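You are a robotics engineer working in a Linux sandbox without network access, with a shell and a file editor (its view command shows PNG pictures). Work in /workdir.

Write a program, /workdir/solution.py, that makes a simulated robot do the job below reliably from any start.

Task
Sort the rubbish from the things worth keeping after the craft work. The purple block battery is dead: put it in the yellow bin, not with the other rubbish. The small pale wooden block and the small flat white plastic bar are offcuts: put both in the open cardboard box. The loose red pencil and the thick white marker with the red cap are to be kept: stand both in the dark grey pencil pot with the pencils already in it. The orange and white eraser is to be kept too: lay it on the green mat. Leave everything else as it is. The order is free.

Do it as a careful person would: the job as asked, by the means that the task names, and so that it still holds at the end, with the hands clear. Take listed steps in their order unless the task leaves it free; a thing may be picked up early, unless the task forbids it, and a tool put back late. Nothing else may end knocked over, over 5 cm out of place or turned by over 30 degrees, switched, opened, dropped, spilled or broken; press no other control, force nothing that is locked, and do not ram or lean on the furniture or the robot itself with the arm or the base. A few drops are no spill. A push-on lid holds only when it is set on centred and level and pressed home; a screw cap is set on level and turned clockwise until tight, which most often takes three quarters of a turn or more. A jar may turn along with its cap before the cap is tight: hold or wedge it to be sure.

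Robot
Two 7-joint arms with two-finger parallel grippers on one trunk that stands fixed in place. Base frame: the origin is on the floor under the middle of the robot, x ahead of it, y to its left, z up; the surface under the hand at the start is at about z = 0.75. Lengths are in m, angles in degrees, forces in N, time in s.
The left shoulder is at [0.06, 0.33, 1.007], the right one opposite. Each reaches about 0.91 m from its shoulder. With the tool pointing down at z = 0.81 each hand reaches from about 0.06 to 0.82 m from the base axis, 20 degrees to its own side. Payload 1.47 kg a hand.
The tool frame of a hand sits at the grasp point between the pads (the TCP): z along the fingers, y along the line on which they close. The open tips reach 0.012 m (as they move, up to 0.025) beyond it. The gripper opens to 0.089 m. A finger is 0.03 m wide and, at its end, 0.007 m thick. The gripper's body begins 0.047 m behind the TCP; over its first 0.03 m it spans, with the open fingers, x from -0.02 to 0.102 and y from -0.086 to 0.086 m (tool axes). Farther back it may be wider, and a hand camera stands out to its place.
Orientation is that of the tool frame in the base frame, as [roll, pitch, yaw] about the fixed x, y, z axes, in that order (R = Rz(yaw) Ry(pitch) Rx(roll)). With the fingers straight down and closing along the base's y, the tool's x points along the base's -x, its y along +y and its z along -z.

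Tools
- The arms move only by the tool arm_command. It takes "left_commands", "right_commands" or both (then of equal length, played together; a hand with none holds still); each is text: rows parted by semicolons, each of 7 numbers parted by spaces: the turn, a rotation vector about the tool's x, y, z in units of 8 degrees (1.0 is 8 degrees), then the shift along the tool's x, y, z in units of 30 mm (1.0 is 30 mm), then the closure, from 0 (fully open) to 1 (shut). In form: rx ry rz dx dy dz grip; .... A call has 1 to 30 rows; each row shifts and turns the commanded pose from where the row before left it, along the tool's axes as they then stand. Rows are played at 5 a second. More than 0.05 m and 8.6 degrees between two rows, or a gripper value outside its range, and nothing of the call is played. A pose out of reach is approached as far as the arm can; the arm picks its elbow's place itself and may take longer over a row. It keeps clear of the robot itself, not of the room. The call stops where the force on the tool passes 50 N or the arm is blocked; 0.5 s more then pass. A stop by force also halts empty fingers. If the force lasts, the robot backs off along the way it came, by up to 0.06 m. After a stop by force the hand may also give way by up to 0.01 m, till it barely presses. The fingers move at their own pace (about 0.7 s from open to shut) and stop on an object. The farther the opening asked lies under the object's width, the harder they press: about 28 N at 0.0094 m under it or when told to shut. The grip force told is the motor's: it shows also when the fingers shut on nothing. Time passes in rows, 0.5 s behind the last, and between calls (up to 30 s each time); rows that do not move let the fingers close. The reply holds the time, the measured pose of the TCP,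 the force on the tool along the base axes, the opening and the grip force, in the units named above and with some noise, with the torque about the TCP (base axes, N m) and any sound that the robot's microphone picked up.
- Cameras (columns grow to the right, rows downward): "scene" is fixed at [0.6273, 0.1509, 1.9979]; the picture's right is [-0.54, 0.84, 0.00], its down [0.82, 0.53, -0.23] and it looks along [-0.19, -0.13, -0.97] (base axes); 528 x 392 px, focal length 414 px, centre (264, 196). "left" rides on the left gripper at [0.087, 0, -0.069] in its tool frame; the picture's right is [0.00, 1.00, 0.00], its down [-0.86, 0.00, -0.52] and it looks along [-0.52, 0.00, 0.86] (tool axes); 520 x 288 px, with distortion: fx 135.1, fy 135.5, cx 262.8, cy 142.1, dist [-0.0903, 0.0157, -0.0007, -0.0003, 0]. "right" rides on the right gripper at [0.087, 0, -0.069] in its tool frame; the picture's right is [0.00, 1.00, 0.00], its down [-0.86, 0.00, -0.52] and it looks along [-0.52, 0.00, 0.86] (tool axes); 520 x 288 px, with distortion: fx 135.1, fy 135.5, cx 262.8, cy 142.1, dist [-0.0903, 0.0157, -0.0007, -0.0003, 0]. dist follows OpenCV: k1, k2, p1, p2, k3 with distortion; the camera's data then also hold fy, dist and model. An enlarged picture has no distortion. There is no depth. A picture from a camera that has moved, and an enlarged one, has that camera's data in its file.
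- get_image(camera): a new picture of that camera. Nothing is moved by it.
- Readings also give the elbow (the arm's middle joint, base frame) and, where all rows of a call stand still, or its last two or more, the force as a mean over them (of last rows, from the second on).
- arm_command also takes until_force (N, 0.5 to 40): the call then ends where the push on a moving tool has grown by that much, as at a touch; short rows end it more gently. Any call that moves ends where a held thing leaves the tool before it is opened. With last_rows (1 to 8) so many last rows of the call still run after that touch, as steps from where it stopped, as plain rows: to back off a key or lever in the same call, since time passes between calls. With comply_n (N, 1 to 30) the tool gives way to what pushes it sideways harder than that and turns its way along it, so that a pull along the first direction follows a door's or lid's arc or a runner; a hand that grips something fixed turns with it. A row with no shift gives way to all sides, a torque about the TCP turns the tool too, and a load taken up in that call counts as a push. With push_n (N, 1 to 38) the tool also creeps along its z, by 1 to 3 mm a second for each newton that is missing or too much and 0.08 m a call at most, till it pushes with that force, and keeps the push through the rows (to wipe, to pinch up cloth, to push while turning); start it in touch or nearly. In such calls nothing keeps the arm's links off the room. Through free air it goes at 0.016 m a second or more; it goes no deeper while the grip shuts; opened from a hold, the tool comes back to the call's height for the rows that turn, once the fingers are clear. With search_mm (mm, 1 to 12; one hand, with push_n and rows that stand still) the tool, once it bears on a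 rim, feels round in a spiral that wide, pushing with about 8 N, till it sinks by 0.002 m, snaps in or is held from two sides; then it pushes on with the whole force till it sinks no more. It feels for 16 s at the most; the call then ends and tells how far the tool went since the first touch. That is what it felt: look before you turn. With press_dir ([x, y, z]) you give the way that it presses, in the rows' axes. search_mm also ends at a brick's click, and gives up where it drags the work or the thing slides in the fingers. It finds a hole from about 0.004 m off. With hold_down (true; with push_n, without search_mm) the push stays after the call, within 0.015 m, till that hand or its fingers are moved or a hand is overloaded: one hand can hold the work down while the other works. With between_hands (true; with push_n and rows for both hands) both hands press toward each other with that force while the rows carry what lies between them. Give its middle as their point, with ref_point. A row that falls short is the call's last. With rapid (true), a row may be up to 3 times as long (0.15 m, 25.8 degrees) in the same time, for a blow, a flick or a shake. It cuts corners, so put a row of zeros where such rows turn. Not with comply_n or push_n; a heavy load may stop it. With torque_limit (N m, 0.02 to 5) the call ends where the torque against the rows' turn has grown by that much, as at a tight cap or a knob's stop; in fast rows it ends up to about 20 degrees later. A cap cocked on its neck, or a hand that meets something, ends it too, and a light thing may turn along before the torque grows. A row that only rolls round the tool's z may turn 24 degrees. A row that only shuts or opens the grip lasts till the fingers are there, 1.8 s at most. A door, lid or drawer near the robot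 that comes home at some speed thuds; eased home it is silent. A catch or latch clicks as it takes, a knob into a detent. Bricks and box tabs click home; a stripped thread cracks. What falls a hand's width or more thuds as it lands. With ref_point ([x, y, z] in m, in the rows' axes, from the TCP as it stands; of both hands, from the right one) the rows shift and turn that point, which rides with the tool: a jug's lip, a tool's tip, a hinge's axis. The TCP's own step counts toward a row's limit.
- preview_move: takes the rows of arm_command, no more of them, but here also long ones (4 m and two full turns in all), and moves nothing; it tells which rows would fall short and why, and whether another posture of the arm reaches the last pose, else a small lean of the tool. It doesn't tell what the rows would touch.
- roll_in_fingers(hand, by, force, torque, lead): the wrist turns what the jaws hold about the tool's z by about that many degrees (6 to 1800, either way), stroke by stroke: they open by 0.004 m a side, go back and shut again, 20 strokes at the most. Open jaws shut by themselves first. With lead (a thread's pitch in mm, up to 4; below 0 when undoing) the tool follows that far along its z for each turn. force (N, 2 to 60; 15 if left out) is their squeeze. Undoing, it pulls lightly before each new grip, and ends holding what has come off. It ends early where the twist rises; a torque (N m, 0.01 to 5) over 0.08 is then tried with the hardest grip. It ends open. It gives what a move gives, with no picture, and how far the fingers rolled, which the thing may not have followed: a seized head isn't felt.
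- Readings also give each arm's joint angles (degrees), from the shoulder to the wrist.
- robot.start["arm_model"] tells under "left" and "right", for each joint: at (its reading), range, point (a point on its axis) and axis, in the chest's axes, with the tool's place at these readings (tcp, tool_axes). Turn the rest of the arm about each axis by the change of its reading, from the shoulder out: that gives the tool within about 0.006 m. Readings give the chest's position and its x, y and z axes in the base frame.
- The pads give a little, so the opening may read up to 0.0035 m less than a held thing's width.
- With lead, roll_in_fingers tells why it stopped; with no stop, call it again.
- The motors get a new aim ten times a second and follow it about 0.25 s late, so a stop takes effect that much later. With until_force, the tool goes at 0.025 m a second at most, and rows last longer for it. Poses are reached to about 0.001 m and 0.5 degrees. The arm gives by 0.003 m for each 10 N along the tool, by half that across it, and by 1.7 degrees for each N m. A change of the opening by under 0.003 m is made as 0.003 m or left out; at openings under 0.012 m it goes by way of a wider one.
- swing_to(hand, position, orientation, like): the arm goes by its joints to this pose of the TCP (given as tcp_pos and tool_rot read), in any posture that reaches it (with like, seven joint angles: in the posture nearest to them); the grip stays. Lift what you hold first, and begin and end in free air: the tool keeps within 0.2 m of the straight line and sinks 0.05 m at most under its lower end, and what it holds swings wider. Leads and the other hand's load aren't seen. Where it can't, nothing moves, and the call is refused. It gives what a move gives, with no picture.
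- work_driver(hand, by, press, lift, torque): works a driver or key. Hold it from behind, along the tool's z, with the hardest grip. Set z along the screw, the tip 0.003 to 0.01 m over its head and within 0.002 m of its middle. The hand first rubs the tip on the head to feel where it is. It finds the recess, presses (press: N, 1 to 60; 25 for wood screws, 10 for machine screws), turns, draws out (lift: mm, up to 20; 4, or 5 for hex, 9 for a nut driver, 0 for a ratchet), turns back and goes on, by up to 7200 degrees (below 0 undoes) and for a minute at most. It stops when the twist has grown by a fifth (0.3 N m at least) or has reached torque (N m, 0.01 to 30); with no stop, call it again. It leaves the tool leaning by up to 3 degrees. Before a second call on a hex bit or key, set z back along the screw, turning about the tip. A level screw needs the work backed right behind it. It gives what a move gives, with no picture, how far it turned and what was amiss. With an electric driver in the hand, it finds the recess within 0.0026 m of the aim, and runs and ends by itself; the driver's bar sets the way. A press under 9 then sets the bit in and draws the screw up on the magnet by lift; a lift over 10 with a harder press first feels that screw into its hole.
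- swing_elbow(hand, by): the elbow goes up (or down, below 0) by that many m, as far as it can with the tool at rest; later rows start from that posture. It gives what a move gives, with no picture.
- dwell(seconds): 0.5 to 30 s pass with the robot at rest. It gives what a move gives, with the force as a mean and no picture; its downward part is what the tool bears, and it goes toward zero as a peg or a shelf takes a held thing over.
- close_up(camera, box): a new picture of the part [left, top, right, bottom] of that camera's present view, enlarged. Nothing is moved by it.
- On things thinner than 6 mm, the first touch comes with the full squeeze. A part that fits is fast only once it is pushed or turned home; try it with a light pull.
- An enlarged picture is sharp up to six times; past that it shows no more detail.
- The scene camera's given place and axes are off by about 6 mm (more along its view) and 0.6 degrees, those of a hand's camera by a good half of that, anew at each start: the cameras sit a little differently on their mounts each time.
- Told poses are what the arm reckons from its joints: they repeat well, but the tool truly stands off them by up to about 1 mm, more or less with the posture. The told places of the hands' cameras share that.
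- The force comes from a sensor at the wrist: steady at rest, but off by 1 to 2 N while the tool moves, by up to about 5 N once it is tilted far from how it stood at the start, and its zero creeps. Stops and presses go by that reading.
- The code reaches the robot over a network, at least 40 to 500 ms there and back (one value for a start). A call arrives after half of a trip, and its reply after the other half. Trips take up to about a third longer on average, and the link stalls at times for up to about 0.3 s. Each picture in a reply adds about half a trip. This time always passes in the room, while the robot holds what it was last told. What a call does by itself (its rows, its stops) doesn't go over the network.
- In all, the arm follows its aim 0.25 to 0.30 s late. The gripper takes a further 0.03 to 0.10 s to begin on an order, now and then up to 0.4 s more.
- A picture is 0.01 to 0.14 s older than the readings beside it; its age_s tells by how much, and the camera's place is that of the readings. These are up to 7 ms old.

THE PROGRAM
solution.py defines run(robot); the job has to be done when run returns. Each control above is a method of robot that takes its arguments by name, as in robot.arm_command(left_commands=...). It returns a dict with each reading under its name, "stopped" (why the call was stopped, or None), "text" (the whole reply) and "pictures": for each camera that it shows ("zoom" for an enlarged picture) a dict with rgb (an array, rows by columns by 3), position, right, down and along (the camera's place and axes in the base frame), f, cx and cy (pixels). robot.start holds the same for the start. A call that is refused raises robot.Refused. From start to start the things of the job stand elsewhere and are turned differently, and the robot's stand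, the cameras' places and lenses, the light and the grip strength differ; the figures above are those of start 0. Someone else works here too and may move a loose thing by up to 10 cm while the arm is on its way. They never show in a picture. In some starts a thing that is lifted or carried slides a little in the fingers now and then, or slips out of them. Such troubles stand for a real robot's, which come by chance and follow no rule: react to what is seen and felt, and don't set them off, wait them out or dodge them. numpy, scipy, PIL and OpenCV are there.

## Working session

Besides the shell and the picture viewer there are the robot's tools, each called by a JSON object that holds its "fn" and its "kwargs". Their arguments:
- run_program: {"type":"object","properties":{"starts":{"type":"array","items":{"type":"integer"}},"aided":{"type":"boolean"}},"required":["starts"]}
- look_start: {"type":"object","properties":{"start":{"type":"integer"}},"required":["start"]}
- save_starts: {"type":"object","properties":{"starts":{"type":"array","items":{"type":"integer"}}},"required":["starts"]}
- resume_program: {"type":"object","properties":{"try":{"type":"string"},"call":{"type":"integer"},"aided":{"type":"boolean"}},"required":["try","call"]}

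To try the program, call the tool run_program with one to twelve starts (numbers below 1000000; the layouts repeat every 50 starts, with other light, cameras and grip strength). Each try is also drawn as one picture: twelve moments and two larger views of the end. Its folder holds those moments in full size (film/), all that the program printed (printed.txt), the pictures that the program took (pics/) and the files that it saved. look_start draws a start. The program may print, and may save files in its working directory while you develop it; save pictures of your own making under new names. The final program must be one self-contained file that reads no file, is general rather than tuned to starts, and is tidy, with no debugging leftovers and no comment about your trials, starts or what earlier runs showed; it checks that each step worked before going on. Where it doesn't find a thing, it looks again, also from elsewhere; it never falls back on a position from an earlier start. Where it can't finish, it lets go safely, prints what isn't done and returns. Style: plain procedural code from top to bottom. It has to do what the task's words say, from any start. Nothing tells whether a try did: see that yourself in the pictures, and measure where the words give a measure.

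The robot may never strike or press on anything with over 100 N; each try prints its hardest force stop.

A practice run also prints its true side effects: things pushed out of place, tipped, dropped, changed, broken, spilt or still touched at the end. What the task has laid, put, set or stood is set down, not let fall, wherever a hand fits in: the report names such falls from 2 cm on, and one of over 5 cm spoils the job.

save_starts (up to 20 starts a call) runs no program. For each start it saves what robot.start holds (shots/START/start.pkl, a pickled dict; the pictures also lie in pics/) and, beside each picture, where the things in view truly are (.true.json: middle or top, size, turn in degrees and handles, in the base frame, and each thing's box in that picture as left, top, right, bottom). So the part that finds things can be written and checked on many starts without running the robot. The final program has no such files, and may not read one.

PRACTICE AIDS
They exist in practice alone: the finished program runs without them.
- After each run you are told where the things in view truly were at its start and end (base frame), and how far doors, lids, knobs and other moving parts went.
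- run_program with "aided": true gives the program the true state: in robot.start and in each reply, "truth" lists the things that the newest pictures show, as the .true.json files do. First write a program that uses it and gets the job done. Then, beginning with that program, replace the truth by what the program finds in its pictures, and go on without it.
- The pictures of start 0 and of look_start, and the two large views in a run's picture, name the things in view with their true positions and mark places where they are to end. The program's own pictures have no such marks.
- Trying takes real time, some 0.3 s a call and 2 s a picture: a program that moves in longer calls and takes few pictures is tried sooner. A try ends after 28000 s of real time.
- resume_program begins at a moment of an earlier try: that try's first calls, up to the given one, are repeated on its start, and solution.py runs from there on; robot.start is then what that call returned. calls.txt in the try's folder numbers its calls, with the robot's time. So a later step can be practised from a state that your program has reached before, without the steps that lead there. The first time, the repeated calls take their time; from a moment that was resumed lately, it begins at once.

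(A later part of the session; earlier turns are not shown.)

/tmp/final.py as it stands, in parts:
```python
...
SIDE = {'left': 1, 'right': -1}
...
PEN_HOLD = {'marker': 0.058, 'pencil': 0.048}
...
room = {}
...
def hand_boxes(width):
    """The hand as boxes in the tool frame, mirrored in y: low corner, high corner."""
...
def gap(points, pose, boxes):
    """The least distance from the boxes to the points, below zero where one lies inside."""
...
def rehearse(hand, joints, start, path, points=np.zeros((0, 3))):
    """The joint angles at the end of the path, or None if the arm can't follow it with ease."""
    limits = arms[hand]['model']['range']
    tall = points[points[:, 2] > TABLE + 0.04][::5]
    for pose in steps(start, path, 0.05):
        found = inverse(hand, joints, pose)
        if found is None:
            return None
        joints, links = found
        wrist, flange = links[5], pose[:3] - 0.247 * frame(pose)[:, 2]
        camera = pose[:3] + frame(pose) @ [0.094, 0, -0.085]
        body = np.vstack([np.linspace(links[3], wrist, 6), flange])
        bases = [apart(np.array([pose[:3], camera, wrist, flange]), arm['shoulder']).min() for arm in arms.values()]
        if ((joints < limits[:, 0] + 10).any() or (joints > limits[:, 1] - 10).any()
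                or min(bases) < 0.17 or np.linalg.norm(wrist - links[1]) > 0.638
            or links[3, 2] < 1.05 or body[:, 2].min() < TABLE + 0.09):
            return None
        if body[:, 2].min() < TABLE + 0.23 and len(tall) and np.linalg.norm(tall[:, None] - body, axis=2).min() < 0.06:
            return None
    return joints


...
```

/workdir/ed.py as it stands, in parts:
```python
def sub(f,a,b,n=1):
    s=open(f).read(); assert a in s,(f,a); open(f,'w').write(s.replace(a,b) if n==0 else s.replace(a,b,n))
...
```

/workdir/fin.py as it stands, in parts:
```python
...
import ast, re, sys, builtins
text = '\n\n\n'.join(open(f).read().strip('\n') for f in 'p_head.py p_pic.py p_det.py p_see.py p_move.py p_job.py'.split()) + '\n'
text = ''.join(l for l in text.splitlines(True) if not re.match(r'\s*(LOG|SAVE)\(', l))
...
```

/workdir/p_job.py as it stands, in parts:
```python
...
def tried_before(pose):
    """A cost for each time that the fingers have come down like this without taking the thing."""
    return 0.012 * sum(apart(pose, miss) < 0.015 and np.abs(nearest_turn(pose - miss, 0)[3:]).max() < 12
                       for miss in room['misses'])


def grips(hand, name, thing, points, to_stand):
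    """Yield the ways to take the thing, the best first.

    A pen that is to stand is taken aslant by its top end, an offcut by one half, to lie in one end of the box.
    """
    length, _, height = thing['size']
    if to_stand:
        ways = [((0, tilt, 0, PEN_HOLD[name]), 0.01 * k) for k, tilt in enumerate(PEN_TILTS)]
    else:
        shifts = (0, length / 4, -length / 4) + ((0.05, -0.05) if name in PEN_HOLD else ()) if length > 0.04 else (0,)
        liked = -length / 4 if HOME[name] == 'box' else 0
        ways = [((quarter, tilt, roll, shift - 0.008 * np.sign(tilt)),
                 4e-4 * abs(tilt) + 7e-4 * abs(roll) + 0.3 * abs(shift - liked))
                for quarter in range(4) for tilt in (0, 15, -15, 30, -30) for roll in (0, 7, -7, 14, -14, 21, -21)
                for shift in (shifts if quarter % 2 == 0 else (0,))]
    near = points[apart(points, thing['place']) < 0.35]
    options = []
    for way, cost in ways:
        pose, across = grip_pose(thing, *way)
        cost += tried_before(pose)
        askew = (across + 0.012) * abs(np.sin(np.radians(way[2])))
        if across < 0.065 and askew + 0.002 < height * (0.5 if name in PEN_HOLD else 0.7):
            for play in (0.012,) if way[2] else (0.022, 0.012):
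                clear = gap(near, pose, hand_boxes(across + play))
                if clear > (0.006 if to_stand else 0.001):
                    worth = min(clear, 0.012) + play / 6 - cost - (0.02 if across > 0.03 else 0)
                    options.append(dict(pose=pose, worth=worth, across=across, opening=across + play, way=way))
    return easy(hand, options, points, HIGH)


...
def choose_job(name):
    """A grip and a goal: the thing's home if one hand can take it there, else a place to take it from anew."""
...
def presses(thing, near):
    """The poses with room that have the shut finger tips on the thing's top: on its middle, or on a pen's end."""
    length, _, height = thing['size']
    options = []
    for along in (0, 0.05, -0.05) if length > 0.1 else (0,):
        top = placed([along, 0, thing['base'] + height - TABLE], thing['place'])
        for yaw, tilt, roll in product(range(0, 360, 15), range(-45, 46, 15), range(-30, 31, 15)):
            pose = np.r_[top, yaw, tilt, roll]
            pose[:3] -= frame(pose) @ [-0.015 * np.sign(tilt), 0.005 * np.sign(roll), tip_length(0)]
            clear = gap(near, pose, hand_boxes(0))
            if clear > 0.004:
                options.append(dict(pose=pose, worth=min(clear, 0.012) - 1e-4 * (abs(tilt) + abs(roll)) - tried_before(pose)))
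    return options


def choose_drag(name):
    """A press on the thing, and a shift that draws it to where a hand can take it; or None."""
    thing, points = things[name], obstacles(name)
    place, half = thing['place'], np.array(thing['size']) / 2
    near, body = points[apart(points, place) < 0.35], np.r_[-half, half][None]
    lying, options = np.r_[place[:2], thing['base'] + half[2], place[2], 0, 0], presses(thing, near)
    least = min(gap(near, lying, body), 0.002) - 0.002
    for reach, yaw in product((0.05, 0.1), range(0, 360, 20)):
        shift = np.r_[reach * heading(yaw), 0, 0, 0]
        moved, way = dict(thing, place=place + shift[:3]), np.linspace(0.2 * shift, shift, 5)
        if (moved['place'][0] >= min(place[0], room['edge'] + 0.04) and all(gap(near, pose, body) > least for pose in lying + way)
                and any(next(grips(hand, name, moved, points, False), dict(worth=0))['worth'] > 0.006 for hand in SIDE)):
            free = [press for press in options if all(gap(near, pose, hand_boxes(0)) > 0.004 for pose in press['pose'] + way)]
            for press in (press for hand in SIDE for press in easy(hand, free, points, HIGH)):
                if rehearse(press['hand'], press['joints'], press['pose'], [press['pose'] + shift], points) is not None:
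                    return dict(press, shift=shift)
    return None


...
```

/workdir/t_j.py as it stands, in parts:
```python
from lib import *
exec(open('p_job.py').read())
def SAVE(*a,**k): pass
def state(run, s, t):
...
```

```bash
cd /workdir; cp p_job.py bak/p_job_c3.py; python - <<'E'
from ed import *
f='p_job.py'
sub(f,"""        shifts = (0, length / 4, -length / 4) + ((0.05, -0.05) if name in PEN_HOLD else ()) if length > 0.04 else (0,)
""","""        shifts = (0, length / 4, -length / 4) + ((0.05, -0.05) if name in PEN_HOLD else ())
        edges = (0, 0.012, -0.012) if room['daring'] else (0,)
""",1)
sub(f,"for shift in (shifts if quarter % 2 == 0 else (0,))]","for shift in (shifts if quarter % 2 == 0 and length > 0.04 else edges)]",1)
sub(f,"""                options.append(dict(pose=pose, worth=min(clear, 0.012) - 1e-4 * (abs(tilt) + abs(roll)) - tried_before(pose)))
""","""                cost = 1e-4 * (abs(tilt) + abs(roll)) + tried_before(pose)
                options.append(dict(pose=pose, worth=min(clear, 0.012) - cost))
""",1)
sub(f,"""        if (moved['place'][0] >= min(place[0], room['edge'] + 0.04) and all(gap(near, pose, body) > least for pose in lying + way)
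                and any(next(grips(hand, name, moved, points, False), dict(worth=0))['worth'] > 0.006 for hand in SIDE)):
            free = [press for press in options if all(gap(near, pose, hand_boxes(0)) > 0.004 for pose in press['pose'] + way)]
""","""        if (moved['place'][0] >= min(place[0], room['edge'] + 0.04)
                and all(gap(near, pose, body) > least for pose in lying + way)
                and any(next(grips(hand, name, moved, points, False), dict(worth=0))['worth'] > 0.006 for hand in SIDE)):
            free = [press for press in options
                    if all(gap(near, pose, hand_boxes(0)) > 0.004 for pose in press['pose'] + way)]
""",1)
sub('p_move.py',"""
            or links[3, 2] < 1.05""","""
                or links[3, 2] < 1.05""",1)
E
cat > t_bw.py <<'E'
from t_j import *
import time
for s,t in ((59,800),(70,800)):
    e=state('028',s,t)
    for d in (0,0.4):
        room['daring']=d
        t0=time.time(); j=choose_job('battery')
        print(s,d, j and (j['hand'],j['way'],j['goal']['site']), time.time()-t0)
E
python t_bw.py; python fin.py /tmp/final.py; awk 'length>120' /tmp/final.py | wc -l; sh mk.sh; cat p_pic.py p_det.py
```

```text
59 0 None 0.945683479309082
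59 0.4 None 2.755568504333496
70 0 None 1.3517210483551025
70 0.4 ('right', (3, 0, 0, np.float64(-0.012)), 'bin') 5.569924354553223
unused in top_view {'values'}
1652 lines, longest 125
27
# ---------------------------------------------------------------- pictures

def grid(x0, x1, y0, y1, step, z):
    x, y = np.meshgrid(np.arange(x0, x1, step), np.arange(y0, y1, step), indexing='ij')
    return np.dstack([x, y, np.full_like(x, z)])


def blur(image, sigma):
    return cv2.GaussianBlur(image, (0, 0), sigma)


def ramp(values, low, high):
    return np.clip((values - low) / (high - low), 0, 1).astype(np.float32)


def mounted(picture, fix):
    """The picture with its camera's place and axes put right by a shift and a turn."""
    axes = np.column_stack([picture['right'], picture['down'], picture['along']])
    return dict(picture, eye=picture['position'] + axes @ fix[:3], axes=axes @ turn(fix[3:]))


def project(picture, points):
    rays = (points - picture['eye']) @ picture['axes']
    return rays[..., :2] / np.maximum(rays[..., 2:], 1e-3) * picture['f'] + [picture['cx'], picture['cy']]


def on_level(picture, pixels, z):
    flat = (pixels - [picture['cx'], picture['cy']]) / picture['f']
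    rays = np.concatenate([flat, np.ones_like(flat[..., :1])], -1) @ picture['axes'].T
    return picture['eye'] + rays * (z - picture['eye'][2]) / rays[..., 2:]


def inside(picture, pixels):
    return ((pixels > 1) & (pixels < np.array(picture['rgb'].shape[1::-1]) - 2)).all(-1)


def sample(image, pixels):
    pixels = pixels.astype(np.float32)
    parts = np.array_split(pixels, len(pixels) // 30000 + 1)
    return np.concatenate([cv2.remap(image, part, None, cv2.INTER_LINEAR, borderMode=cv2.BORDER_REPLICATE)
                           for part in parts])


def flatten(pictures, points):
    """The colours at a grid of points, each from the first picture that shows it, and where one does."""
    rgb, seen = np.zeros(points.shape, np.float32), np.zeros(points.shape[:2], bool)
    for rows in (np.s_[first:first + 64] for first in range(0, len(points), 64)):
        for picture in pictures:
            pixels = project(picture, points[rows])
            new = inside(picture, pixels) & ~seen[rows]
            rgb[rows][new] = sample(picture['rgb'], pixels)[new]
            seen[rows] |= new
    return rgb, seen


def pixels_now(robot, camera, points):
    """Where the camera's own, unenlarged picture shows the points at present."""
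    lens = robot.start['pictures'][camera]
    axes, eye = np.column_stack([lens['right'], lens['down'], lens['along']]), lens['position']
    if camera in arms:
        spin = arms[camera]['axes'] @ tool_axes(robot.start, camera).T
        axes, eye = spin @ axes, arms[camera]['pose'][:3] + spin @ (eye - robot.start[camera + '_tcp_pos'])
    rays = (points - eye) @ axes
    rays = np.clip(rays[:, :2] / np.maximum(rays[:, 2:], 1e-3), -1.8, 1.8)
    squared = (rays ** 2).sum(1, keepdims=True)
    k1, k2 = lens.get('dist', [0, 0])[:2]
    pixels = rays * (1 + k1 * squared + k2 * squared ** 2) * lens['f'] + [lens['cx'], lens['cy']]
    return np.clip(pixels, 0, lens['rgb'].shape[1::-1])


def enlarged(robot, camera, low, high):
    picture = robot.close_up(camera=camera, box=[int(value) for value in (*low, *high)])['pictures']['zoom']
    return mounted(dict(picture, camera=camera), cameras[camera]['fix'])


def shoot(robot, camera, points):
    """A list with one enlarged picture of the points, empty if the camera doesn't face them."""
    pixels = pixels_now(robot, camera, points)
    low, high = pixels.min(0), pixels.max(0)
    return [enlarged(robot, camera, low, high)] if (high - low).min() > 12 else []


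def scene_tiles(robot, area):
    """Enlarged pictures of the scene camera that cover the area, and its whole view."""
    lens = robot.start['pictures']['scene']
    size = np.array(lens['rgb'].shape[1::-1])
    tile = size * min(1, lens['f'] / 950)
    pixels = pixels_now(robot, 'scene', grid(*area, 0.02, TABLE).reshape(-1, 3))
    low, high = pixels.min(0), pixels.max(0)
    counts = np.ceil((high - low) / tile).astype(int)
    low = np.minimum(low, size - tile)
    starts = [np.linspace(low[k], max(low[k], high[k] - tile[k]), counts[k]) for k in (0, 1)]
    corners = [np.array([left, top]) for left in starts[0] for top in starts[1]]
    return [enlarged(robot, 'scene', corner, corner + tile) for corner in corners
            if ((pixels > corner) & (pixels < corner + tile)).all(1).any()] + [enlarged(robot, 'scene', (0, 0), size)]


def chroma(rgb):
    """Lightness, redness and blueness on a log scale."""
    log = np.log(rgb.astype(np.float32) + 8)
    return log.mean(-1), log[..., 0] - log[..., 1], log[..., 2] - log[..., 1]


def wood_colour(pictures):
    _, red, blue = chroma(np.vstack([picture['rgb'].reshape(-1, 3)[::7] for picture in pictures]))
    wood = (red > 0.03) & (red < 0.45) & (blue < -0.08) & (blue > -0.6)
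    return np.median(red[wood]), np.median(blue[wood])


def grain(pictures, points):
    """The fine pattern of the table's wood at a grid of points, and where there is wood."""
    rgb, seen = flatten(pictures, points)
    log = np.log(blur(rgb, 1.0) + 8)
    warm = (log[..., 0] - log[..., 2] > 0.15) & (log[..., 0] > log[..., 1]) & seen
    even = np.abs(log - np.log(cv2.medianBlur(rgb.astype(np.uint8), 31) + 8.0)).max(2) < 0.25
    wood = cv2.erode((warm & even).astype(np.uint8), np.ones((5, 5))).astype(np.float32)
    grey = log.mean(2)
    return ((grey - blur(grey * wood, 4) / (blur(wood, 4) + 1e-6)) * wood).astype(np.float32), wood


def grain_matches(reference, picture, points, reach, half=24):
    """Pairs of points: where the picture, and where the reference, shows the same patch of wood."""
    pattern, wood = grain([picture], points)
    pairs, margin = [], reach + half
    for i in range(margin, points.shape[0] - margin, 20):
        for j in range(margin, points.shape[1] - margin, 20):
            window = np.s_[i - half:i + half + 1, j - half:j + half + 1]
            if wood[window].mean() < 0.85:
                continue
            match = cv2.matchTemplate(reference[i - margin:i + margin + 1, j - margin:j + margin + 1],
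                                      pattern[window], cv2.TM_CCOEFF_NORMED)
            a, b = np.unravel_index(match.argmax(), match.shape)
            if match[a, b] > 0.45 and min(a, b) > 0 and max(a, b) < 2 * reach:
                fine = [(v[0] - v[2]) / (2 * (v[0] + v[2] - 2 * v[1]) - 1e-9)
                        for v in (match[a - 1:a + 2, b], match[a, b - 1:b + 2])]
                pairs.append([points[i, j], points[i, j] + 0.001 * np.array([a - reach + fine[0], b - reach + fine[1], 0])])
    return np.array(pairs).reshape(-1, 2, 3)


def fit_mounts(tiles, views):
    """Find how the cameras sit on their mounts: all must show the table's grain at the same places.

    Each view also has a small fix of its own, for what the arm's true pose is off its reading.
    True if the views of both hands then agree with the scene camera.
    """
    points, names = grid(0.18, 0.70, -0.36, 0.36, 0.001, TABLE), ['scene', 'left', 'right']
    spread = np.repeat([[0.008, 0.01]] + [[0.004, 0.006]] * 2 + [[0.0004, 0.0008]] * len(views), 3, 1).ravel()

    def fixed(k, fixes):
        rows = fixes.reshape(-1, 6)
        return mounted(views[k], rows[names.index(views[k]['camera'])] + rows[3 + k])

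    def misfit(fixes):
        misses = np.concatenate([on_level(fixed(k, fixes), own, TABLE) - on_level(mounted(tiles[0], fixes[:6]), other, TABLE)
                                 for k, (own, other) in enumerate(links)])[:, :2].ravel() / tolerance
        return np.r_[np.sign(misses) * np.sqrt(np.log1p(misses ** 2)), fixes / spread]

    fixes = np.zeros(len(spread))
    for reach, tolerance in ((34, 0.003), (4, 0.0006)):
        reference, links = grain([mounted(tile, fixes[:6]) for tile in tiles], points)[0], []
        for k in range(len(views)):
            pairs = grain_matches(reference, fixed(k, fixes), points, reach)
            links.append((project(fixed(k, fixes), pairs[:, 0]), project(mounted(tiles[0], fixes[:6]), pairs[:, 1])))
        fixes = least_squares(misfit, fixes, x_scale=spread).x
    LOG('cal', [len(link[1]) for link in links], np.median(np.abs(misfit(fixes))) * tolerance)
    for name, fix in zip(names, fixes.reshape(-1, 6)):
        cameras[name] = dict(fix=fix, wood=wood_colour([picture for picture in tiles + views if picture['camera'] == name]))
    return all(sum(len(own) for view, (own, _) in zip(views, links) if view['camera'] == hand) > 100 for hand in SIDE)


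# ---------------------------------------------------------------- finding things in pictures

def top_view(pictures, area, step=0.001):
    """The pictures laid flat on the table's plane, with a map for each kind of colour."""
    eye, wood = pictures[0]['eye'], cameras[pictures[0]['camera']]['wood']
    rgb, seen = flatten(pictures, grid(*area, step, TABLE))
    beyond = seen & (np.arange(*area[:2], step) < room['edge'])[:, None]

    def filtered(image, how, size):
        return cv2.morphologyEx(image, how, np.ones((round(size / step / 2) * 2 + 1,) * 2))

    light, red, blue = chroma(blur(rgb, 0.6))
    red, blue = red - wood[0], blue - wood[1]
    glare = 0.15 * ramp(rgb[..., 0], 245, 253)
    green = ramp(red, -0.45, -0.8) * ramp(blue, 0.5, 0.35)
    yellow = ramp(blue, -0.25, -0.45) * ramp(np.abs(red), 0.25, 0.15)
    plastic = filtered(yellow, cv2.MORPH_OPEN, 0.014)
    brown = ramp(np.abs(red), 0.22, 0.13) * ramp(np.abs(blue), 0.22, 0.12)
    grey = ramp(blue, 0.08, 0.18) * ramp(red, 0.03, -0.06) * ramp(red, -0.5, -0.35)
    fine = light - blur(light, 0.004 / step)
    every = round(0.004 / step)
    ground = (seen & (green + brown + plastic > 0.5))[::every, ::every].astype(np.float32)
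    level = (light + 0.3 * green)[::every, ::every]
    filled = np.where(ground > 0, level, (blur(level * ground, 6) + 1e-3 * np.median(level)) / (blur(ground, 6) + 1e-3))
    shade = cv2.medianBlur(np.clip(filled * 40, 0, 255).astype(np.uint8), 19).astype(np.float32) / 40
    broad = filtered(np.where(brown > 0.3, blur(light, 0.001 / step), 9), cv2.MORPH_OPEN, 0.028)
    narrow, light = light - broad, light - cv2.resize(blur(shade, 1.5), light.shape[::-1])
    purple = ramp(red, -0.05, 0.08) * ramp(blue - 0.2 * red - 0.1 * ramp(light, -0.25, 0), 0.15, 0.28)
    slate, stud = grey * ramp(light, 0.05, -0.15), blur(light, 0.0013 / step) - blur(light, 0.005 / step)
    maps = dict(green=green, yellow=yellow, plastic=plastic, lacquer=yellow - plastic, brown=brown,
                white=grey * ramp(light + glare, 0.22, 0.44),
                slate=np.maximum(slate, 0.7 * ramp(stud, 0, -0.1) * (1 - np.maximum(green, purple))),
                stray_slate=slate * ~beyond,
                cool=ramp(blue, 0.17, 0.26) * (1 - green) * ~beyond,
                metal=grey * (0.4 * ramp(light, -0.15, 0.3) + 0.6 * ramp(stud, -0.02, 0.16)),
                pale=brown * np.maximum(ramp(light, 0.12, 0.32), ramp(narrow, 0.15, 0.3) * ramp(light, -0.35, -0.15)),
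                dark=ramp(light, -0.35, -0.7),
                red=filtered(ramp(red + 0.55 * blue, 0.08, 0.24) * ramp(blue, -0.02, 0.08) * ramp(light, -1.0, -0.7),
                             cv2.MORPH_CLOSE, 0.005),
                orange=filtered(ramp(red + glare, -0.15, -0.08) * ramp(blue, 0.23, 0.15)
                                * ramp(light + red + glare - np.minimum(blue, 0), 0.12, 0.28)
                                * ramp(red - 0.25 * np.minimum(blue, 0), 0.75, 0.6), cv2.MORPH_CLOSE, 0.006),
                purple=purple, purplish=filtered(ramp(blur(purple, 0.001 / step), 0.1, 0.4), cv2.MORPH_DILATE, 0.05),
                bare=np.maximum(brown * ramp(light, 0.33, 0.25) * ramp(light, -0.7, -0.5), green),
                ground=np.maximum.reduce([brown, green, plastic, beyond]),
                peak=ramp(filtered(light, cv2.MORPH_TOPHAT, 0.008), 0.04, 0.14),
                ridge=ramp(fine, -0.03, 0.09), groove=ramp(fine, 0.03, -0.07))
    for values in maps.values():
        values *= seen
    return dict(maps, rgb=rgb, seen=seen, area=area, step=step, eye=eye,
                axes=np.array([[0.0, 1, 0], [1, 0, 0], [0, 0, -1]]),
                f=(eye[2] - TABLE) / step, cx=(eye[1] - area[2]) / step, cy=(eye[0] - area[0]) / step)


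def patch(x0, x1, y0, y1, z, count=24):
    """Points spread evenly over a level rectangle."""
    along, across = (np.arange(count) + 0.5) / count, (np.arange(count) * 0.618034 % 1 * (count - 1) + 0.5) / count
    a, b = (along, across) if x1 - x0 >= y1 - y0 else (across, along)
    return np.column_stack([x0 + a * (x1 - x0), y0 + b * (y1 - y0), np.full(count, z)])


def ring(radius, z, count=48):
    angles = np.arange(count) * 2 * np.pi / count
    return np.column_stack([radius * np.cos(angles), radius * np.sin(angles), np.full(count, z)])


def corners(name):
    """The corners of a container's foot and rim."""
    foot, rim, height = CONTAINERS[name]
    return np.vstack([outline(*foot, 0, 1), outline(*rim, height, 1)])


def face(colour, x0, x1, width, z, ends=(0, 1), rim=0.004, slack=0.001):
    """Terms for a top face with the colour in both its halves, and none of it beside each side at the top or the foot."""
    inner, outer, middle = width / 2 - slack, width / 2 + slack, (x0 + x1) / 2
    halves = [patch(a, b, -inner, inner, z) for a, b in ((x0 + slack, middle), (middle, x1 - slack))]
    round_it = [patch(x0, x1, y, y + rim, z) for y in (outer, -outer - rim)]
    round_it += [patch(x, x + rim, -inner, inner, z) for x in np.array([x0 - slack - rim, x1 + slack])[list(ends)]]
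    return ([(colour, points, 1) for points in halves]
            + [(colour, np.array([points, points * [1, 1, 0]]), -0.8) for points in round_it])


# For each thing, the ways it may lie: its size so, and terms (colour, points, weight; below 0 for "not this colour").
LOOKS = {
    'bar': [((0.06, width, height), face('white', -0.03, 0.03, width, height))
            for width, height in ((0.016, 0.005), (0.005, 0.016))],
    'block': [((0.06, width, height), face('pale', -0.03, 0.03, width, height)
               + [('lacquer', patch(-0.03, 0.03, y, y + 0.008, 0.004), -0.7) for y in (-0.02, 0.012)])
              for width, height in ((0.018, 0.009), (0.009, 0.018))],
    'eraser': [((0.062, width, height), face('white', 0.0085, 0.031, width, height)
                + face('orange', -0.0295, 0.0085, width + 0.001, height, ends=(0,)))
               for width, height in ((0.022, 0.012), (0.012, 0.022))],
    'marker': [((0.135, 0.018, 0.018), face('red', 0.021, 0.068, 0.018, 0.01, ends=(1,), rim=0.006)
                + face('white', -0.06, 0.018, 0.017, 0.01))],
    'pencil': [((0.138, 0.008, 0.007), face('red', -0.069, 0.0525, 0.008, 0.004)
                + [('ground', patch(-0.07, 0.07, y, y + 0.004, 0), 0.8) for y in (-0.014, 0.01)]
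                + [('peak', patch(0.056, 0.061, -0.001, 0.001, 0.004, 6), 0.5),
                   ('groove', patch(0.065, 0.068, -0.0004, 0.0004, 0.004, 4), 0.25)])],
    'battery': [((0.026, 0.018, 0.049),
                 [('slate', np.vstack([patch(-0.012, 0.012, y - 0.0015, y + 0.0015, 0.046, 12) for y in (0.0062, -0.0062)]
                                      + [patch(x - 0.001, x + 0.001, -0.005, 0.005, 0.046, 5)
                                         for x in (-0.0115, 0, 0.0115)]), 1)]
                 + [('metal', ring(0.0018, 0.048, 6) + [x, 0, 0], 1) for x in (0.0064, -0.0064)]
                 + [('slate', patch(x - 0.0008, x + 0.0008, -0.007, 0.007, 0.046, 8), 0.5) for x in (-0.0115, 0, 0.0115)]
                 + [('stray_slate', patch(x, x + 0.005, -0.008, 0.008, 0.046, 12), -0.6) for x in (-0.022, 0.017)]
                 + [('lacquer', patch(-0.02, 0.02, y, y + 0.007, 0.046), -0.9) for y in (-0.019, 0.012)]
                 + [('ground', ring(0.032, 0.046, 16), 0.6), ('purplish', ring(0, 0.046, 1), 0.35)])]
    + [((0.049, width, height), face('cool', -0.023, 0.023, width, height)
        + [('purple', patch(-0.015, 0.015, -0.008, 0.008, height), 0.85)])
       for width, height in ((0.026, 0.018), (0.018, 0.026))],
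    'pot': [((0.072, 0.072, 0.095), [('dark', np.vstack([ring(radius, 0.095, 16) for radius in (0.012, 0.022, 0.028)]), 1),
                                     ('ridge', ring(0.035, 0.095), 0.9), ('groove', ring(0.031, 0.095), 0.9),
                                     ('ground', ring(0.075, 0, 24), 0.9)])],
}
# Where a pen's red begins (+1) or ends (-1), along it from its middle.
RED_EDGES = {'marker': ((-0.06, -1), (0.0205, 1), (0.068, -1)), 'pencil': ((-0.069, 1),)}
LEAST_RATING = {'bar': 0.6, 'block': 0.5, 'eraser': 0.4, 'marker': 0.2, 'pencil': 0.28, 'battery': 0.35,
                'pot': 0.13, 'box': 0.22, 'bin': 0.35}


def rate(view, terms, places, floor=0.0):
    """How well the view fits the terms at each place, from 0 to 1. Places that sink to the floor are given up."""
    total = np.ones(len(places), np.float32)
    spots = ((places[:, 0] - view['eye'][0]) * 1j + places[:, 1] - view['eye'][1]).astype(np.complex64)
    spins = np.exp(-1j * np.radians(places[:, 2])).astype(np.complex64)
    for colour, points, weight in terms:
        alive = np.flatnonzero(total > floor)
        if len(alive):
            x, y, z = points.reshape(-1, 3).T
            offsets, gain = (x * 1j + y).astype(np.complex64), (view['f'] / (view['eye'][2] - TABLE - z)).astype(np.float32)
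            pixels = (spots[alive, None] + spins[alive, None] * offsets) * gain + np.complex64(view['cx'] + 1j * view['cy'])
            found = sample(view[colour], pixels.view(np.float32).reshape(len(alive), -1, 2))
            share = found.reshape(len(alive), -1, points.shape[-2]).mean(2).min(1)
            total[alive] *= 1 - weight * (1 - share) if weight > 0 else 1 + weight * share
    return total


def best_fits(view, size, terms, area):
    """The places within the area where the terms fit best, each with its rating."""
    step, turn_step = (0.004 if size[1] > 0.1 else 0.002), (3 if size[0] > 0.1 else 8)
    colour, points, _ = terms[0]
    anchor = points.mean(0)
    spots = grid(*area, step, TABLE + anchor[2])
    spots = spots[sample(blur(view[colour], 0.002 / view['step']), project(view, spots)) > 0.2]
    yaws = np.arange(0, 1 if size[0] == size[1] else 360 if size[0] > 0.061 and size[1] < 0.1 else 180, turn_step)
    shifts = np.column_stack([anchor[0] * np.cos(np.radians(yaws)), anchor[0] * np.sin(np.radians(yaws)), -yaws])
    places = (spots[:, None] * [1, 1, 0] - shifts).reshape(-1, 3)
    if not len(places):
        return []
    ratings = np.concatenate([rate(view, terms, part, 0.015) for part in np.array_split(places, len(places) // 15000 + 1)])
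    cube = np.stack(np.meshgrid(*[np.linspace(-1, 1, 5)] * 3), -1).reshape(-1, 3) * [step, step, turn_step]
    fits = []
    for _ in range(5):
        place = places[ratings.argmax()]
        ratings[(apart(places, place) < 0.012) & (np.abs(nearest_turn(places[:, 2] - place[2], 0)) < 20)] = 0
        for scale in (1, 1, 1, 0.7, 0.4):
            near = rate(view, terms, place + scale * cube)
            place = place + scale * np.average(cube, 0, (near / (near.max() + 1e-9)) ** 20 + 1e-9)
        fits.append((float(near.max()), place))
    return fits


def fit_bin(view):
    """The bin's place, from the yellow outline that its eight corners make, and how well that fits."""
    blobs = cv2.findContours((view['plastic'] > 0.5).astype(np.uint8), cv2.RETR_EXTERNAL, cv2.CHAIN_APPROX_SIMPLE)[0]
    if not blobs:
        return []
    filled = cv2.fillConvexPoly(np.zeros_like(view['yellow']), cv2.convexHull(max(blobs, key=cv2.contourArea)), 1)
    soft = blur(np.maximum(view['yellow'], cv2.erode(filled, np.ones((round(0.012 / view['step']),) * 2))),
                0.0015 / view['step'])

    def misfit(place):
        hull = cv2.convexHull(project(view, placed(corners('bin'), place)).astype(np.float32))[:, 0]
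        edges = np.roll(hull, -1, 0) - hull
        points = hull[:, None] + edges[:, None] * np.linspace(0.03, 0.97, 30)[:, None]
        outward = (edges[:, ::-1] * [1, -1] / np.linalg.norm(edges, axis=1)[:, None])[:, None] / view['step']
        fit = sum(sample(soft, points - depth * outward) - sample(soft, points + depth * outward)
                  for depth in (0.002, 0.006, 0.015))
        return -np.average(fit.mean(1), weights=np.linalg.norm(edges, axis=1)) / 3

    middle = on_level(view, np.argwhere(filled).mean(0)[::-1], TABLE + 0.08)
    spots = grid(*around(middle, 0.031), 0.015, 0).reshape(-1, 3)
    starts = sorted((spot + [0, 0, yaw] for spot in spots for yaw in range(0, 180, 10)), key=misfit)[:4]
    fits = [minimize(misfit, start, method='Nelder-Mead',
                     options=dict(initial_simplex=start + np.diag([0, 0.01, 0.01, 6])[:, 1:], xatol=0.01, fatol=1e-4))
            for start in starts]
    return [(-fit.fun, fit.x) for fit in fits]


def fit_box(view, area, step=0.0015):
    """The box's place, from the four straight edges between its lit rim and the shade inside, and how well they fit."""
    middle = np.array([area[0] + area[1], area[2] + area[3]]) / 2
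    reach = np.hypot(area[1] - area[0], area[3] - area[2]) / 2 + 0.12
    points = grid(-reach, reach, -reach, reach, step, 0.14)
    light = blur(chroma(view['rgb'])[0], 0.0008 / view['step'])

    def fit(yaw):
        spots = placed(points, [*middle, yaw])
        pixels = project(view, spots)
        turned = sample(light, pixels)
        rating = cv2.blur(sample(view['brown'], pixels), (130, 100)) * within(spots, area)
        for axis, half, window in ((0, 0.081, (125, 1)), (1, 0.1015, (1, 99))):
            rise = cv2.blur(np.clip(np.roll(turned, -1, axis) - np.roll(turned, 1, axis), -0.25, 0.25), window)
            for side in (-1, 1):
                outward = side * np.roll(rise, -side * round(half / step), axis)
                rating *= ramp(np.maximum(outward, -0.4 * outward), -0.005, 0.18) ** 0.5
        return float(rating.max()), np.r_[spots.reshape(-1, 3)[rating.argmax(), :2], yaw]

    yaw = max((fit(yaw) for yaw in range(0, 180, 3)), key=lambda found: found[0])[1][2]
    return [fit(yaw + more) for more in range(-2, 3)]


def fit_rim(views, place):
    """The pot's place, from its rim in several views."""
    for step in (0.001, 0.0003):
        places = grid(*around(place, 10 * step), step, 0).reshape(-1, 3)
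        place = places[np.prod([rate(view, LOOKS['pot'][0][1], places) for view in views], axis=0).argmax()]
    return place


def pen_axes(lines):
    """Lines are x and y at the pot's floor and at its rim. Returns their points at the rim and their directions."""
    feet, rims = np.insert(lines[:, :2], 2, FLOOR, 1), np.insert(lines[:, 2:], 2, TABLE + POT_HEIGHT, 1)
    return rims, (rims - feet) / np.linalg.norm(rims - feet, axis=1)[:, None]


def pen_contrast(pictures, lines, radius):
    """How clearly a pen of the radius and of one colour shows along each line, where no other pen was found."""
    rims, axes = pen_axes(lines)
    over_rim = np.linspace(-0.008 if radius < 0.005 else 0.005, 0.035, 10)
    points = (rims[:, None] + axes[:, None] * over_rim[:, None]).astype(np.float32)
    contrasts, colours = [], []
    for picture in pictures:
        side = np.cross(axes, rims - picture['eye'])
        middle = project(picture, points)
        outward = project(picture, points + radius * (side / np.linalg.norm(side, axis=1)[:, None])[:, None]) - middle
        bands = np.array([sample(picture['tones'], middle + share * outward)
                          for share in (0.5, -0.5, 1 + 0.0015 / radius, -1 - 0.0015 / radius)])
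        free = 1.001 - bands[:2, ..., 3].max(0)
        own = (bands[:2, ..., :3].mean(0) * free[..., None]).sum(1) / free.sum(1)[:, None]
        unlike = np.minimum(np.linalg.norm(bands[..., :3] - own[:, None], axis=3) + 0.08 * bands[..., 3], 0.5)
        contrasts.append(((unlike[2:].min(0) - unlike[:2].mean(0)) * free).mean(1))
        colours.append(own[:, 1:])
    return np.mean(contrasts, 0) + 0.5 * np.min(contrasts, 0) - 0.5 * np.linalg.norm(np.std(colours, 0), axis=1)


def pencil_point(pictures, rim, axis):
    """Where, near the line, the pictures show a dark point on a pale cone."""
    across = np.cross(axis, [1, 0, 0])
    offsets = grid(-0.005, 0.0051, -0.005, 0.0051, 0.0007, 0).reshape(-1, 3)[:, :2] @ [across, np.cross(axis, across)]
    points = rim + np.arange(0.025, 0.09, 0.001)[:, None, None] * axis + offsets
    rating = -25 * np.linalg.norm(offsets, axis=1)
    for picture in pictures:
        light = picture['tones'][..., 0]
        rating = rating + np.clip(sample(blur(light, 3) - light, project(picture, points)), -0.1, 0.25)
        cone, point = (sample(light, project(picture, points - back * axis)) for back in (0.007, 0))
        rating = rating + 0.3 * np.clip(cone - point, -0.5, 0.4)
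    return points.reshape(-1, 3)[rating.argmax()] + 0.005 * axis


def find_pens(pictures, place):
    """The pens in the pot, the clearest first, each as foot, top and radius."""
    weights = np.float32([0.7, 1, 1, 0])
    pictures = [dict(picture, tones=np.dstack([*chroma(blur(picture['rgb'], 0.7)), picture['rgb'][..., 0]]) * weights)
                for picture in pictures]
    cube = np.stack(np.meshgrid(*[[-1, 0, 1]] * 4), -1).reshape(-1, 4) * [0.002, 0.002, 0.001, 0.001]
    likely, pens = {}, []
    for radius in (0.0095, 0.0036):
        reach = POT_INSIDE - radius
        feet = np.vstack([ring(reach * share, 0, int(30 * share) + 1) for share in (1, 0.75, 0.45, 0)])[:, :2]
        rims = np.vstack([ring(reach * share, 0, int(72 * share) + 1) for share in np.arange(1, 0, -0.1)])[:, :2]
        lines = np.column_stack([np.repeat(feet, len(rims), 0), np.tile(rims, (len(feet), 1))]) + np.tile(place[:2], 2)
        contrast = np.concatenate([pen_contrast(pictures, part, radius) for part in np.array_split(lines, 8)])
        likely[radius] = lines[np.argsort(-contrast)[:4000]]
    for _ in range(12):
        fits = []
        for radius, lines in likely.items():
            line = lines[pen_contrast(pictures, lines, radius).argmax()]
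            for scale in (1, 1, 0.5, 0.5, 0.25):
                near = pen_contrast(pictures, line + scale * cube, radius)
                line = line + scale * cube[near.argmax()]
            fits.append((near.max() - (0.1 if radius > 0.005 else 0), radius, line))
        rating, radius, line = max(fits, key=lambda fit: fit[0])
        if rating < 0.09:
            break
        (rim,), (axis,) = pen_axes(line[None])
        foot = np.r_[line[:2], FLOOR]
        top = foot + 0.135 * axis if radius > 0.005 else pencil_point(pictures, rim, axis)
        leaning = axis[2] < 0.955
        if rating > (0.11 if leaning else 0.24 if radius < 0.005 else 0.17):
            pens.append((rim + (rim - top) * (rim[2] - FLOOR) / (top[2] - rim[2]), top, radius))
        for picture in pictures:
            ends = project(picture, np.array([rim - 0.035 * axis, top - radius * axis])).astype(int).tolist()
            width = 2 * radius * picture['f'] / ((rim + 0.02 * axis - picture['eye']) @ picture['axes'][:, 2])
            picture['tones'][cv2.line(np.zeros(picture['rgb'].shape[:2], np.uint8), *ends, 1, round(width)) > 0, 3] = 1
    return pens


def locate(view, name, area):
    """All fits of the thing within the area, the best first. Only a thing that was picked up may have tipped over."""
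    if name in CONTAINERS:
        found = [dict(rating=rating, place=place)
                 for rating, place in (fit_bin(view) if name == 'bin' else fit_box(view, area))]
    else:
        found = [dict(rating=rating, place=place, size=size)
                 for size, terms in LOOKS[name][:None if name in room['origins'] else 1]
                 for rating, place in best_fits(view, size, terms, area)]
    return sorted(found, key=lambda thing: -thing['rating'])
```

{"fn": "run_program", "kwargs": {"starts": [74,77,80,83,86,89], "aided": true}}

```text
start 74: the program ran to its end; ended at 553 s after 247 calls; force stops 0; side effects: none; picture: runs/031_start74/film.png
truly, at the start (base frame, m): block battery middle [0.362, -0.374, 0.774], turned -89.0 degrees; used battery bin middle [0.321, -0.589, 0.812], turned -176.0 degrees; beech block middle [0.358, -0.068, 0.754], turned -92.0 degrees; open cardboard box middle [0.398, 0.382, 0.82], turned -176.0 degrees; acrylic bar middle [0.65, 0.2, 0.755], turned -90.0 degrees; eraser middle [0.387, 0.013, 0.756], turned -88.0 degrees; craft mat middle [0.816, 0.0, 0.751], turned -90.0 degrees; blunt pencil middle [0.301, -0.01, 0.753], turned 115.0 degrees; pencil pot middle [0.53, 0.05, 0.797], turned -90.0 degrees; marker pen middle [0.493, -0.202, 0.759], turned -136.0 degrees; pencil middle [0.518, 0.067, 0.831], turned 153.0 degrees; pencil middle [0.526, 0.032, 0.828], turned -76.0 degrees; pencil middle [0.545, 0.038, 0.83], turned -13.0 degrees; pencil middle [0.535, 0.065, 0.825], turned 107.0 degrees; pencil middle [0.55, 0.052, 0.83], turned 38.0 degrees
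truly, at the end (base frame, m): block battery middle [0.344, -0.59, 0.778], turned -86.0 degrees; used battery bin middle [0.321, -0.589, 0.812], turned -176.0 degrees; beech block middle [0.404, 0.33, 0.76], turned 94.0 degrees; open cardboard box middle [0.398, 0.382, 0.82], turned -176.0 degrees; acrylic bar middle [0.398, 0.413, 0.758], turned -86.0 degrees; eraser middle [0.651, 0.232, 0.759], turned -90.0 degrees; craft mat middle [0.816, 0.0, 0.751], turned -90.0 degrees; blunt pencil middle [0.507, 0.053, 0.823], turned -151.0 degrees; pencil pot middle [0.532, 0.045, 0.797], turned -95.0 degrees; marker pen middle [0.535, 0.029, 0.822], turned -6.0 degrees
truly, parts that move: shavings drawer slides from 0 (shut) to 48 (open) mm: -0 at the start, -0 to -0 on the way, -0 at the end; glue gun trigger slides from 0 (shut) to 10 (open) mm: -0 at the start, -0 to -0 on the way, -0 at the end; tester button slides from 0 (shut) to 2 (open) mm: -0 at the start, -0 to -0 on the way, -0 at the end

start 77: the program ran to its end; ended at 580 s after 247 calls; force stops 0; side effects: none; picture: runs/031_start77/film.png
truly, at the start (base frame, m): block battery middle [0.365, -0.145, 0.774], turned 50.0 degrees; used battery bin middle [0.303, -0.357, 0.812], turned 157.0 degrees; beech block middle [0.254, -0.135, 0.754], turned -115.0 degrees; open cardboard box middle [0.338, 0.317, 0.82], turned -7.0 degrees; acrylic bar middle [0.6, 0.25, 0.755], turned -90.0 degrees; eraser middle [0.253, -0.033, 0.756], turned -87.0 degrees; craft mat middle [0.766, 0.05, 0.751], turned -90.0 degrees; blunt pencil middle [0.329, 0.042, 0.753], turned -105.0 degrees; pencil pot middle [0.48, 0.1, 0.797], turned -90.0 degrees; marker pen middle [0.394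, -0.051, 0.759], turned -13.0 degrees; pencil middle [0.476, 0.082, 0.828], turned -76.0 degrees; pencil middle [0.495, 0.088, 0.83], turned -13.0 degrees; pencil middle [0.468, 0.117, 0.831], turned 153.0 degrees; pencil middle [0.467, 0.097, 0.82], turned -132.0 degrees; pencil middle [0.5, 0.102, 0.83], turned 38.0 degrees; pencil middle [0.485, 0.115, 0.825], turned 107.0 degrees
truly, at the end (base frame, m): block battery middle [0.324, -0.363, 0.778], turned -24.0 degrees; used battery bin middle [0.303, -0.357, 0.813], turned 157.0 degrees; beech block middle [0.33, 0.276, 0.76], turned 83.0 degrees; open cardboard box middle [0.338, 0.317, 0.82], turned -7.0 degrees; acrylic bar middle [0.341, 0.357, 0.758], turned -96.0 degrees; eraser middle [0.609, 0.281, 0.759], turned -45.0 degrees; craft mat middle [0.766, 0.05, 0.751], turned -90.0 degrees; blunt pencil middle [0.487, 0.076, 0.823], turned 37.0 degrees; pencil pot middle [0.48, 0.1, 0.797], turned -90.0 degrees; marker pen middle [0.459, 0.108, 0.822], turned 68.0 degrees
truly, parts that move: shavings drawer slides from 0 (shut) to 48 (open) mm: -0 at the start, -0 to -0 on the way, -0 at the end; glue gun trigger slides from 0 (shut) to 10 (open) mm: -0 at the start, -0 to -0 on the way, -0 at the end

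start 80: the program ran to its end; ended at 810 s after 379 calls; force stops 0; side effects: none; picture: runs/031_start80/film.png
truly, at the start (base frame, m): block battery middle [0.349, -0.115, 0.774], turned -60.0 degrees; used battery bin middle [0.416, -0.452, 0.812], turned -113.0 degrees; beech block middle [0.52, 0.016, 0.754], turned 92.0 degrees; open cardboard box middle [0.429, 0.457, 0.82], turned -137.0 degrees; acrylic bar middle [0.7, 0.25, 0.755], turned -90.0 degrees; eraser middle [0.408, -0.281, 0.756], turned 118.0 degrees; craft mat middle [0.866, 0.05, 0.751], turned -90.0 degrees; blunt pencil middle [0.414, 0.071, 0.753], turned -115.0 degrees; pencil pot middle [0.58, 0.1, 0.797], turned -90.0 degrees; marker pen middle [0.596, -0.163, 0.759], turned -94.0 degrees; pencil middle [0.568, 0.117, 0.831], turned 153.0 degrees; pencil middle [0.576, 0.082, 0.828], turned -76.0 degrees; pencil middle [0.567, 0.097, 0.82], turned -132.0 degrees; pencil middle [0.585, 0.115, 0.825], turned 107.0 degrees; pencil middle [0.595, 0.088, 0.83], turned -13.0 degrees; pencil middle [0.6, 0.102, 0.83], turned 38.0 degrees
truly, at the end (base frame, m): block battery middle [0.426, -0.434, 0.778], turned -24.0 degrees; used battery bin middle [0.416, -0.452, 0.812], turned -113.0 degrees; beech block middle [0.458, 0.425, 0.76], turned -46.0 degrees; open cardboard box middle [0.429, 0.457, 0.82], turned -137.0 degrees; acrylic bar middle [0.402, 0.484, 0.758], turned -46.0 degrees; eraser middle [0.7, -0.011, 0.759], turned 45.0 degrees; craft mat middle [0.866, 0.05, 0.751], turned -90.0 degrees; blunt pencil middle [0.58, 0.101, 0.823], turned -174.0 degrees; pencil pot middle [0.58, 0.1, 0.797], turned -91.0 degrees; marker pen middle [0.598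, 0.116, 0.822], turned 117.0 degrees
truly, parts that move: shavings drawer slides from 0 (shut) to 48 (open) mm: -0 at the start, -0 to -0 on the way, -0 at the end; glue gun trigger slides from 0 (shut) to 10 (open) mm: -0 at the start, -0 to -0 on the way, -0 at the end; tester button slides from 0 (shut) to 2 (open) mm: -0 at the start, -0 to -0 on the way, -0 at the end

start 83: the program ran to its end; ended at 619 s after 313 calls; force stops 0; side effects: none; picture: runs/031_start83/film.png
truly, at the start (base frame, m): block battery middle [0.268, -0.22, 0.774], turned -102.0 degrees; used battery bin middle [0.416, -0.457, 0.812], turned 2.0 degrees; beech block middle [0.284, 0.079, 0.754], turned 15.0 degrees; open cardboard box middle [0.375, 0.359, 0.82], turned -94.0 degrees; acrylic bar middle [0.65, 0.25, 0.755], turned -90.0 degrees; eraser middle [0.293, -0.112, 0.756], turned -74.0 degrees; craft mat middle [0.816, 0.05, 0.751], turned -90.0 degrees; blunt pencil middle [0.405, 0.125, 0.753], turned 54.0 degrees; pencil pot middle [0.53, 0.1, 0.797], turned -90.0 degrees; marker pen middle [0.516, -0.148, 0.759], turned -107.0 degrees; pencil middle [0.518, 0.117, 0.831], turned 153.0 degrees; pencil middle [0.526, 0.082, 0.828], turned -76.0 degrees; pencil middle [0.517, 0.097, 0.82], turned -132.0 degrees; pencil middle [0.535, 0.115, 0.825], turned 107.0 degrees; pencil middle [0.545, 0.088, 0.83], turned -13.0 degrees; pencil middle [0.55, 0.102, 0.83], turned 38.0 degrees
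truly, at the end (base frame, m): block battery middle [0.437, -0.459, 0.778], turned -88.0 degrees; used battery bin middle [0.416, -0.457, 0.812], turned 2.0 degrees; beech block middle [0.417, 0.349, 0.76], turned 146.0 degrees; open cardboard box middle [0.375, 0.359, 0.82], turned -94.0 degrees; acrylic bar middle [0.34, 0.364, 0.758], turned -4.0 degrees; eraser middle [0.651, 0.29, 0.759], turned -45.0 degrees; craft mat middle [0.816, 0.05, 0.751], turned -90.0 degrees; blunt pencil middle [0.51, 0.103, 0.823], turned -149.0 degrees; pencil pot middle [0.535, 0.094, 0.797], turned -96.0 degrees; marker pen middle [0.535, 0.076, 0.822], turned 14.0 degrees
truly, parts that move: shavings drawer slides from 0 (shut) to 48 (open) mm: -0 at the start, -0 to -0 on the way, -0 at the end; glue gun trigger slides from 0 (shut) to 10 (open) mm: -0 at the start, -0 to -0 on the way, -0 at the end

start 86: the program ran to its end; ended at 675 s after 316 calls; force stops 0; side effects: none; picture: runs/031_start86/film.png
truly, at the start (base frame, m): block battery middle [0.376, -0.022, 0.774], turned -57.0 degrees; used battery bin middle [0.404, -0.451, 0.812], turned 4.0 degrees; beech block middle [0.466, -0.072, 0.754], turned 16.0 degrees; open cardboard box middle [0.383, 0.39, 0.82], turned -30.0 degrees; acrylic bar middle [0.65, 0.25, 0.755], turned -90.0 degrees; eraser middle [0.275, -0.277, 0.756], turned 69.0 degrees; craft mat middle [0.816, 0.05, 0.751], turned -90.0 degrees; blunt pencil middle [0.317, 0.064, 0.753], turned 149.0 degrees; pencil pot middle [0.53, 0.1, 0.797], turned -90.0 degrees; marker pen middle [0.5, -0.134, 0.759], turned -21.0 degrees; pencil middle [0.518, 0.117, 0.831], turned 153.0 degrees; pencil middle [0.526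, 0.082, 0.828], turned -76.0 degrees; pencil middle [0.517, 0.097, 0.82], turned -132.0 degrees; pencil middle [0.545, 0.088, 0.83], turned -13.0 degrees; pencil middle [0.535, 0.115, 0.825], turned 107.0 degrees; pencil middle [0.55, 0.102, 0.83], turned 38.0 degrees
truly, at the end (base frame, m): block battery middle [0.423, -0.451, 0.778], turned -86.0 degrees; used battery bin middle [0.404, -0.451, 0.812], turned 4.0 degrees; beech block middle [0.404, 0.427, 0.76], turned -121.0 degrees; open cardboard box middle [0.383, 0.39, 0.82], turned -31.0 degrees; acrylic bar middle [0.364, 0.358, 0.758], turned 59.0 degrees; eraser middle [0.661, -0.009, 0.759], turned 45.0 degrees; craft mat middle [0.816, 0.05, 0.751], turned -90.0 degrees; blunt pencil middle [0.51, 0.113, 0.823], turned 133.0 degrees; pencil pot middle [0.531, 0.101, 0.797], turned -91.0 degrees; marker pen middle [0.549, 0.115, 0.822], turned 66.0 degrees
truly, parts that move: shavings drawer slides from 0 (shut) to 48 (open) mm: -0 at the start, -0 to -0 on the way, -0 at the end; glue gun trigger slides from 0 (shut) to 10 (open) mm: -0 at the start, -0 to -0 on the way, -0 at the end

start 89: the program ran to its end; ended at 542 s after 256 calls; force stops 0; side effects: none; picture: runs/031_start89/film.png
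truly, at the start (base frame, m): block battery middle [0.482, -0.06, 0.774], turned 155.0 degrees; used battery bin middle [0.372, -0.29, 0.812], turned 54.0 degrees; beech block middle [0.368, -0.084, 0.754], turned 110.0 degrees; open cardboard box middle [0.401, 0.596, 0.82], turned -172.0 degrees; acrylic bar middle [0.65, 0.3, 0.755], turned -90.0 degrees; eraser middle [0.423, 0.08, 0.756], turned 166.0 degrees; craft mat middle [0.816, 0.1, 0.751], turned -90.0 degrees; blunt pencil middle [0.284, 0.02, 0.753], turned 97.0 degrees; pencil pot middle [0.53, 0.15, 0.797], turned -90.0 degrees; marker pen middle [0.483, 0.005, 0.759], turned -166.0 degrees; pencil middle [0.526, 0.132, 0.828], turned -76.0 degrees; pencil middle [0.545, 0.138, 0.83], turned -13.0 degrees; pencil middle [0.517, 0.147, 0.82], turned -132.0 degrees; pencil middle [0.518, 0.167, 0.831], turned 153.0 degrees; pencil middle [0.55, 0.152, 0.83], turned 38.0 degrees; pencil middle [0.535, 0.165, 0.825], turned 107.0 degrees
truly, at the end (base frame, m): block battery middle [0.384, -0.275, 0.778], turned 145.0 degrees; used battery bin middle [0.372, -0.29, 0.813], turned 54.0 degrees; beech block middle [0.408, 0.549, 0.76], turned 98.0 degrees; open cardboard box middle [0.401, 0.596, 0.82], turned -172.0 degrees; acrylic bar middle [0.397, 0.628, 0.758], turned -81.0 degrees; eraser middle [0.649, 0.331, 0.759], turned -180.0 degrees; craft mat middle [0.816, 0.1, 0.751], turned -90.0 degrees; blunt pencil middle [0.549, 0.165, 0.823], turned -59.0 degrees; pencil pot middle [0.53, 0.15, 0.797], turned -90.0 degrees; marker pen middle [0.511, 0.16, 0.821], turned 142.0 degrees
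truly, parts that move: shavings drawer slides from 0 (shut) to 48 (open) mm: -0 at the start, -0 to -0 on the way, -0 at the end; glue gun trigger slides from 0 (shut) to 10 (open) mm: -0 at the start, -0 to -0 on the way, -0 at the end; tester button slides from 0 (shut) to 2 (open) mm: -0 at the start, -0 to -0 on the way, -0 at the end
```

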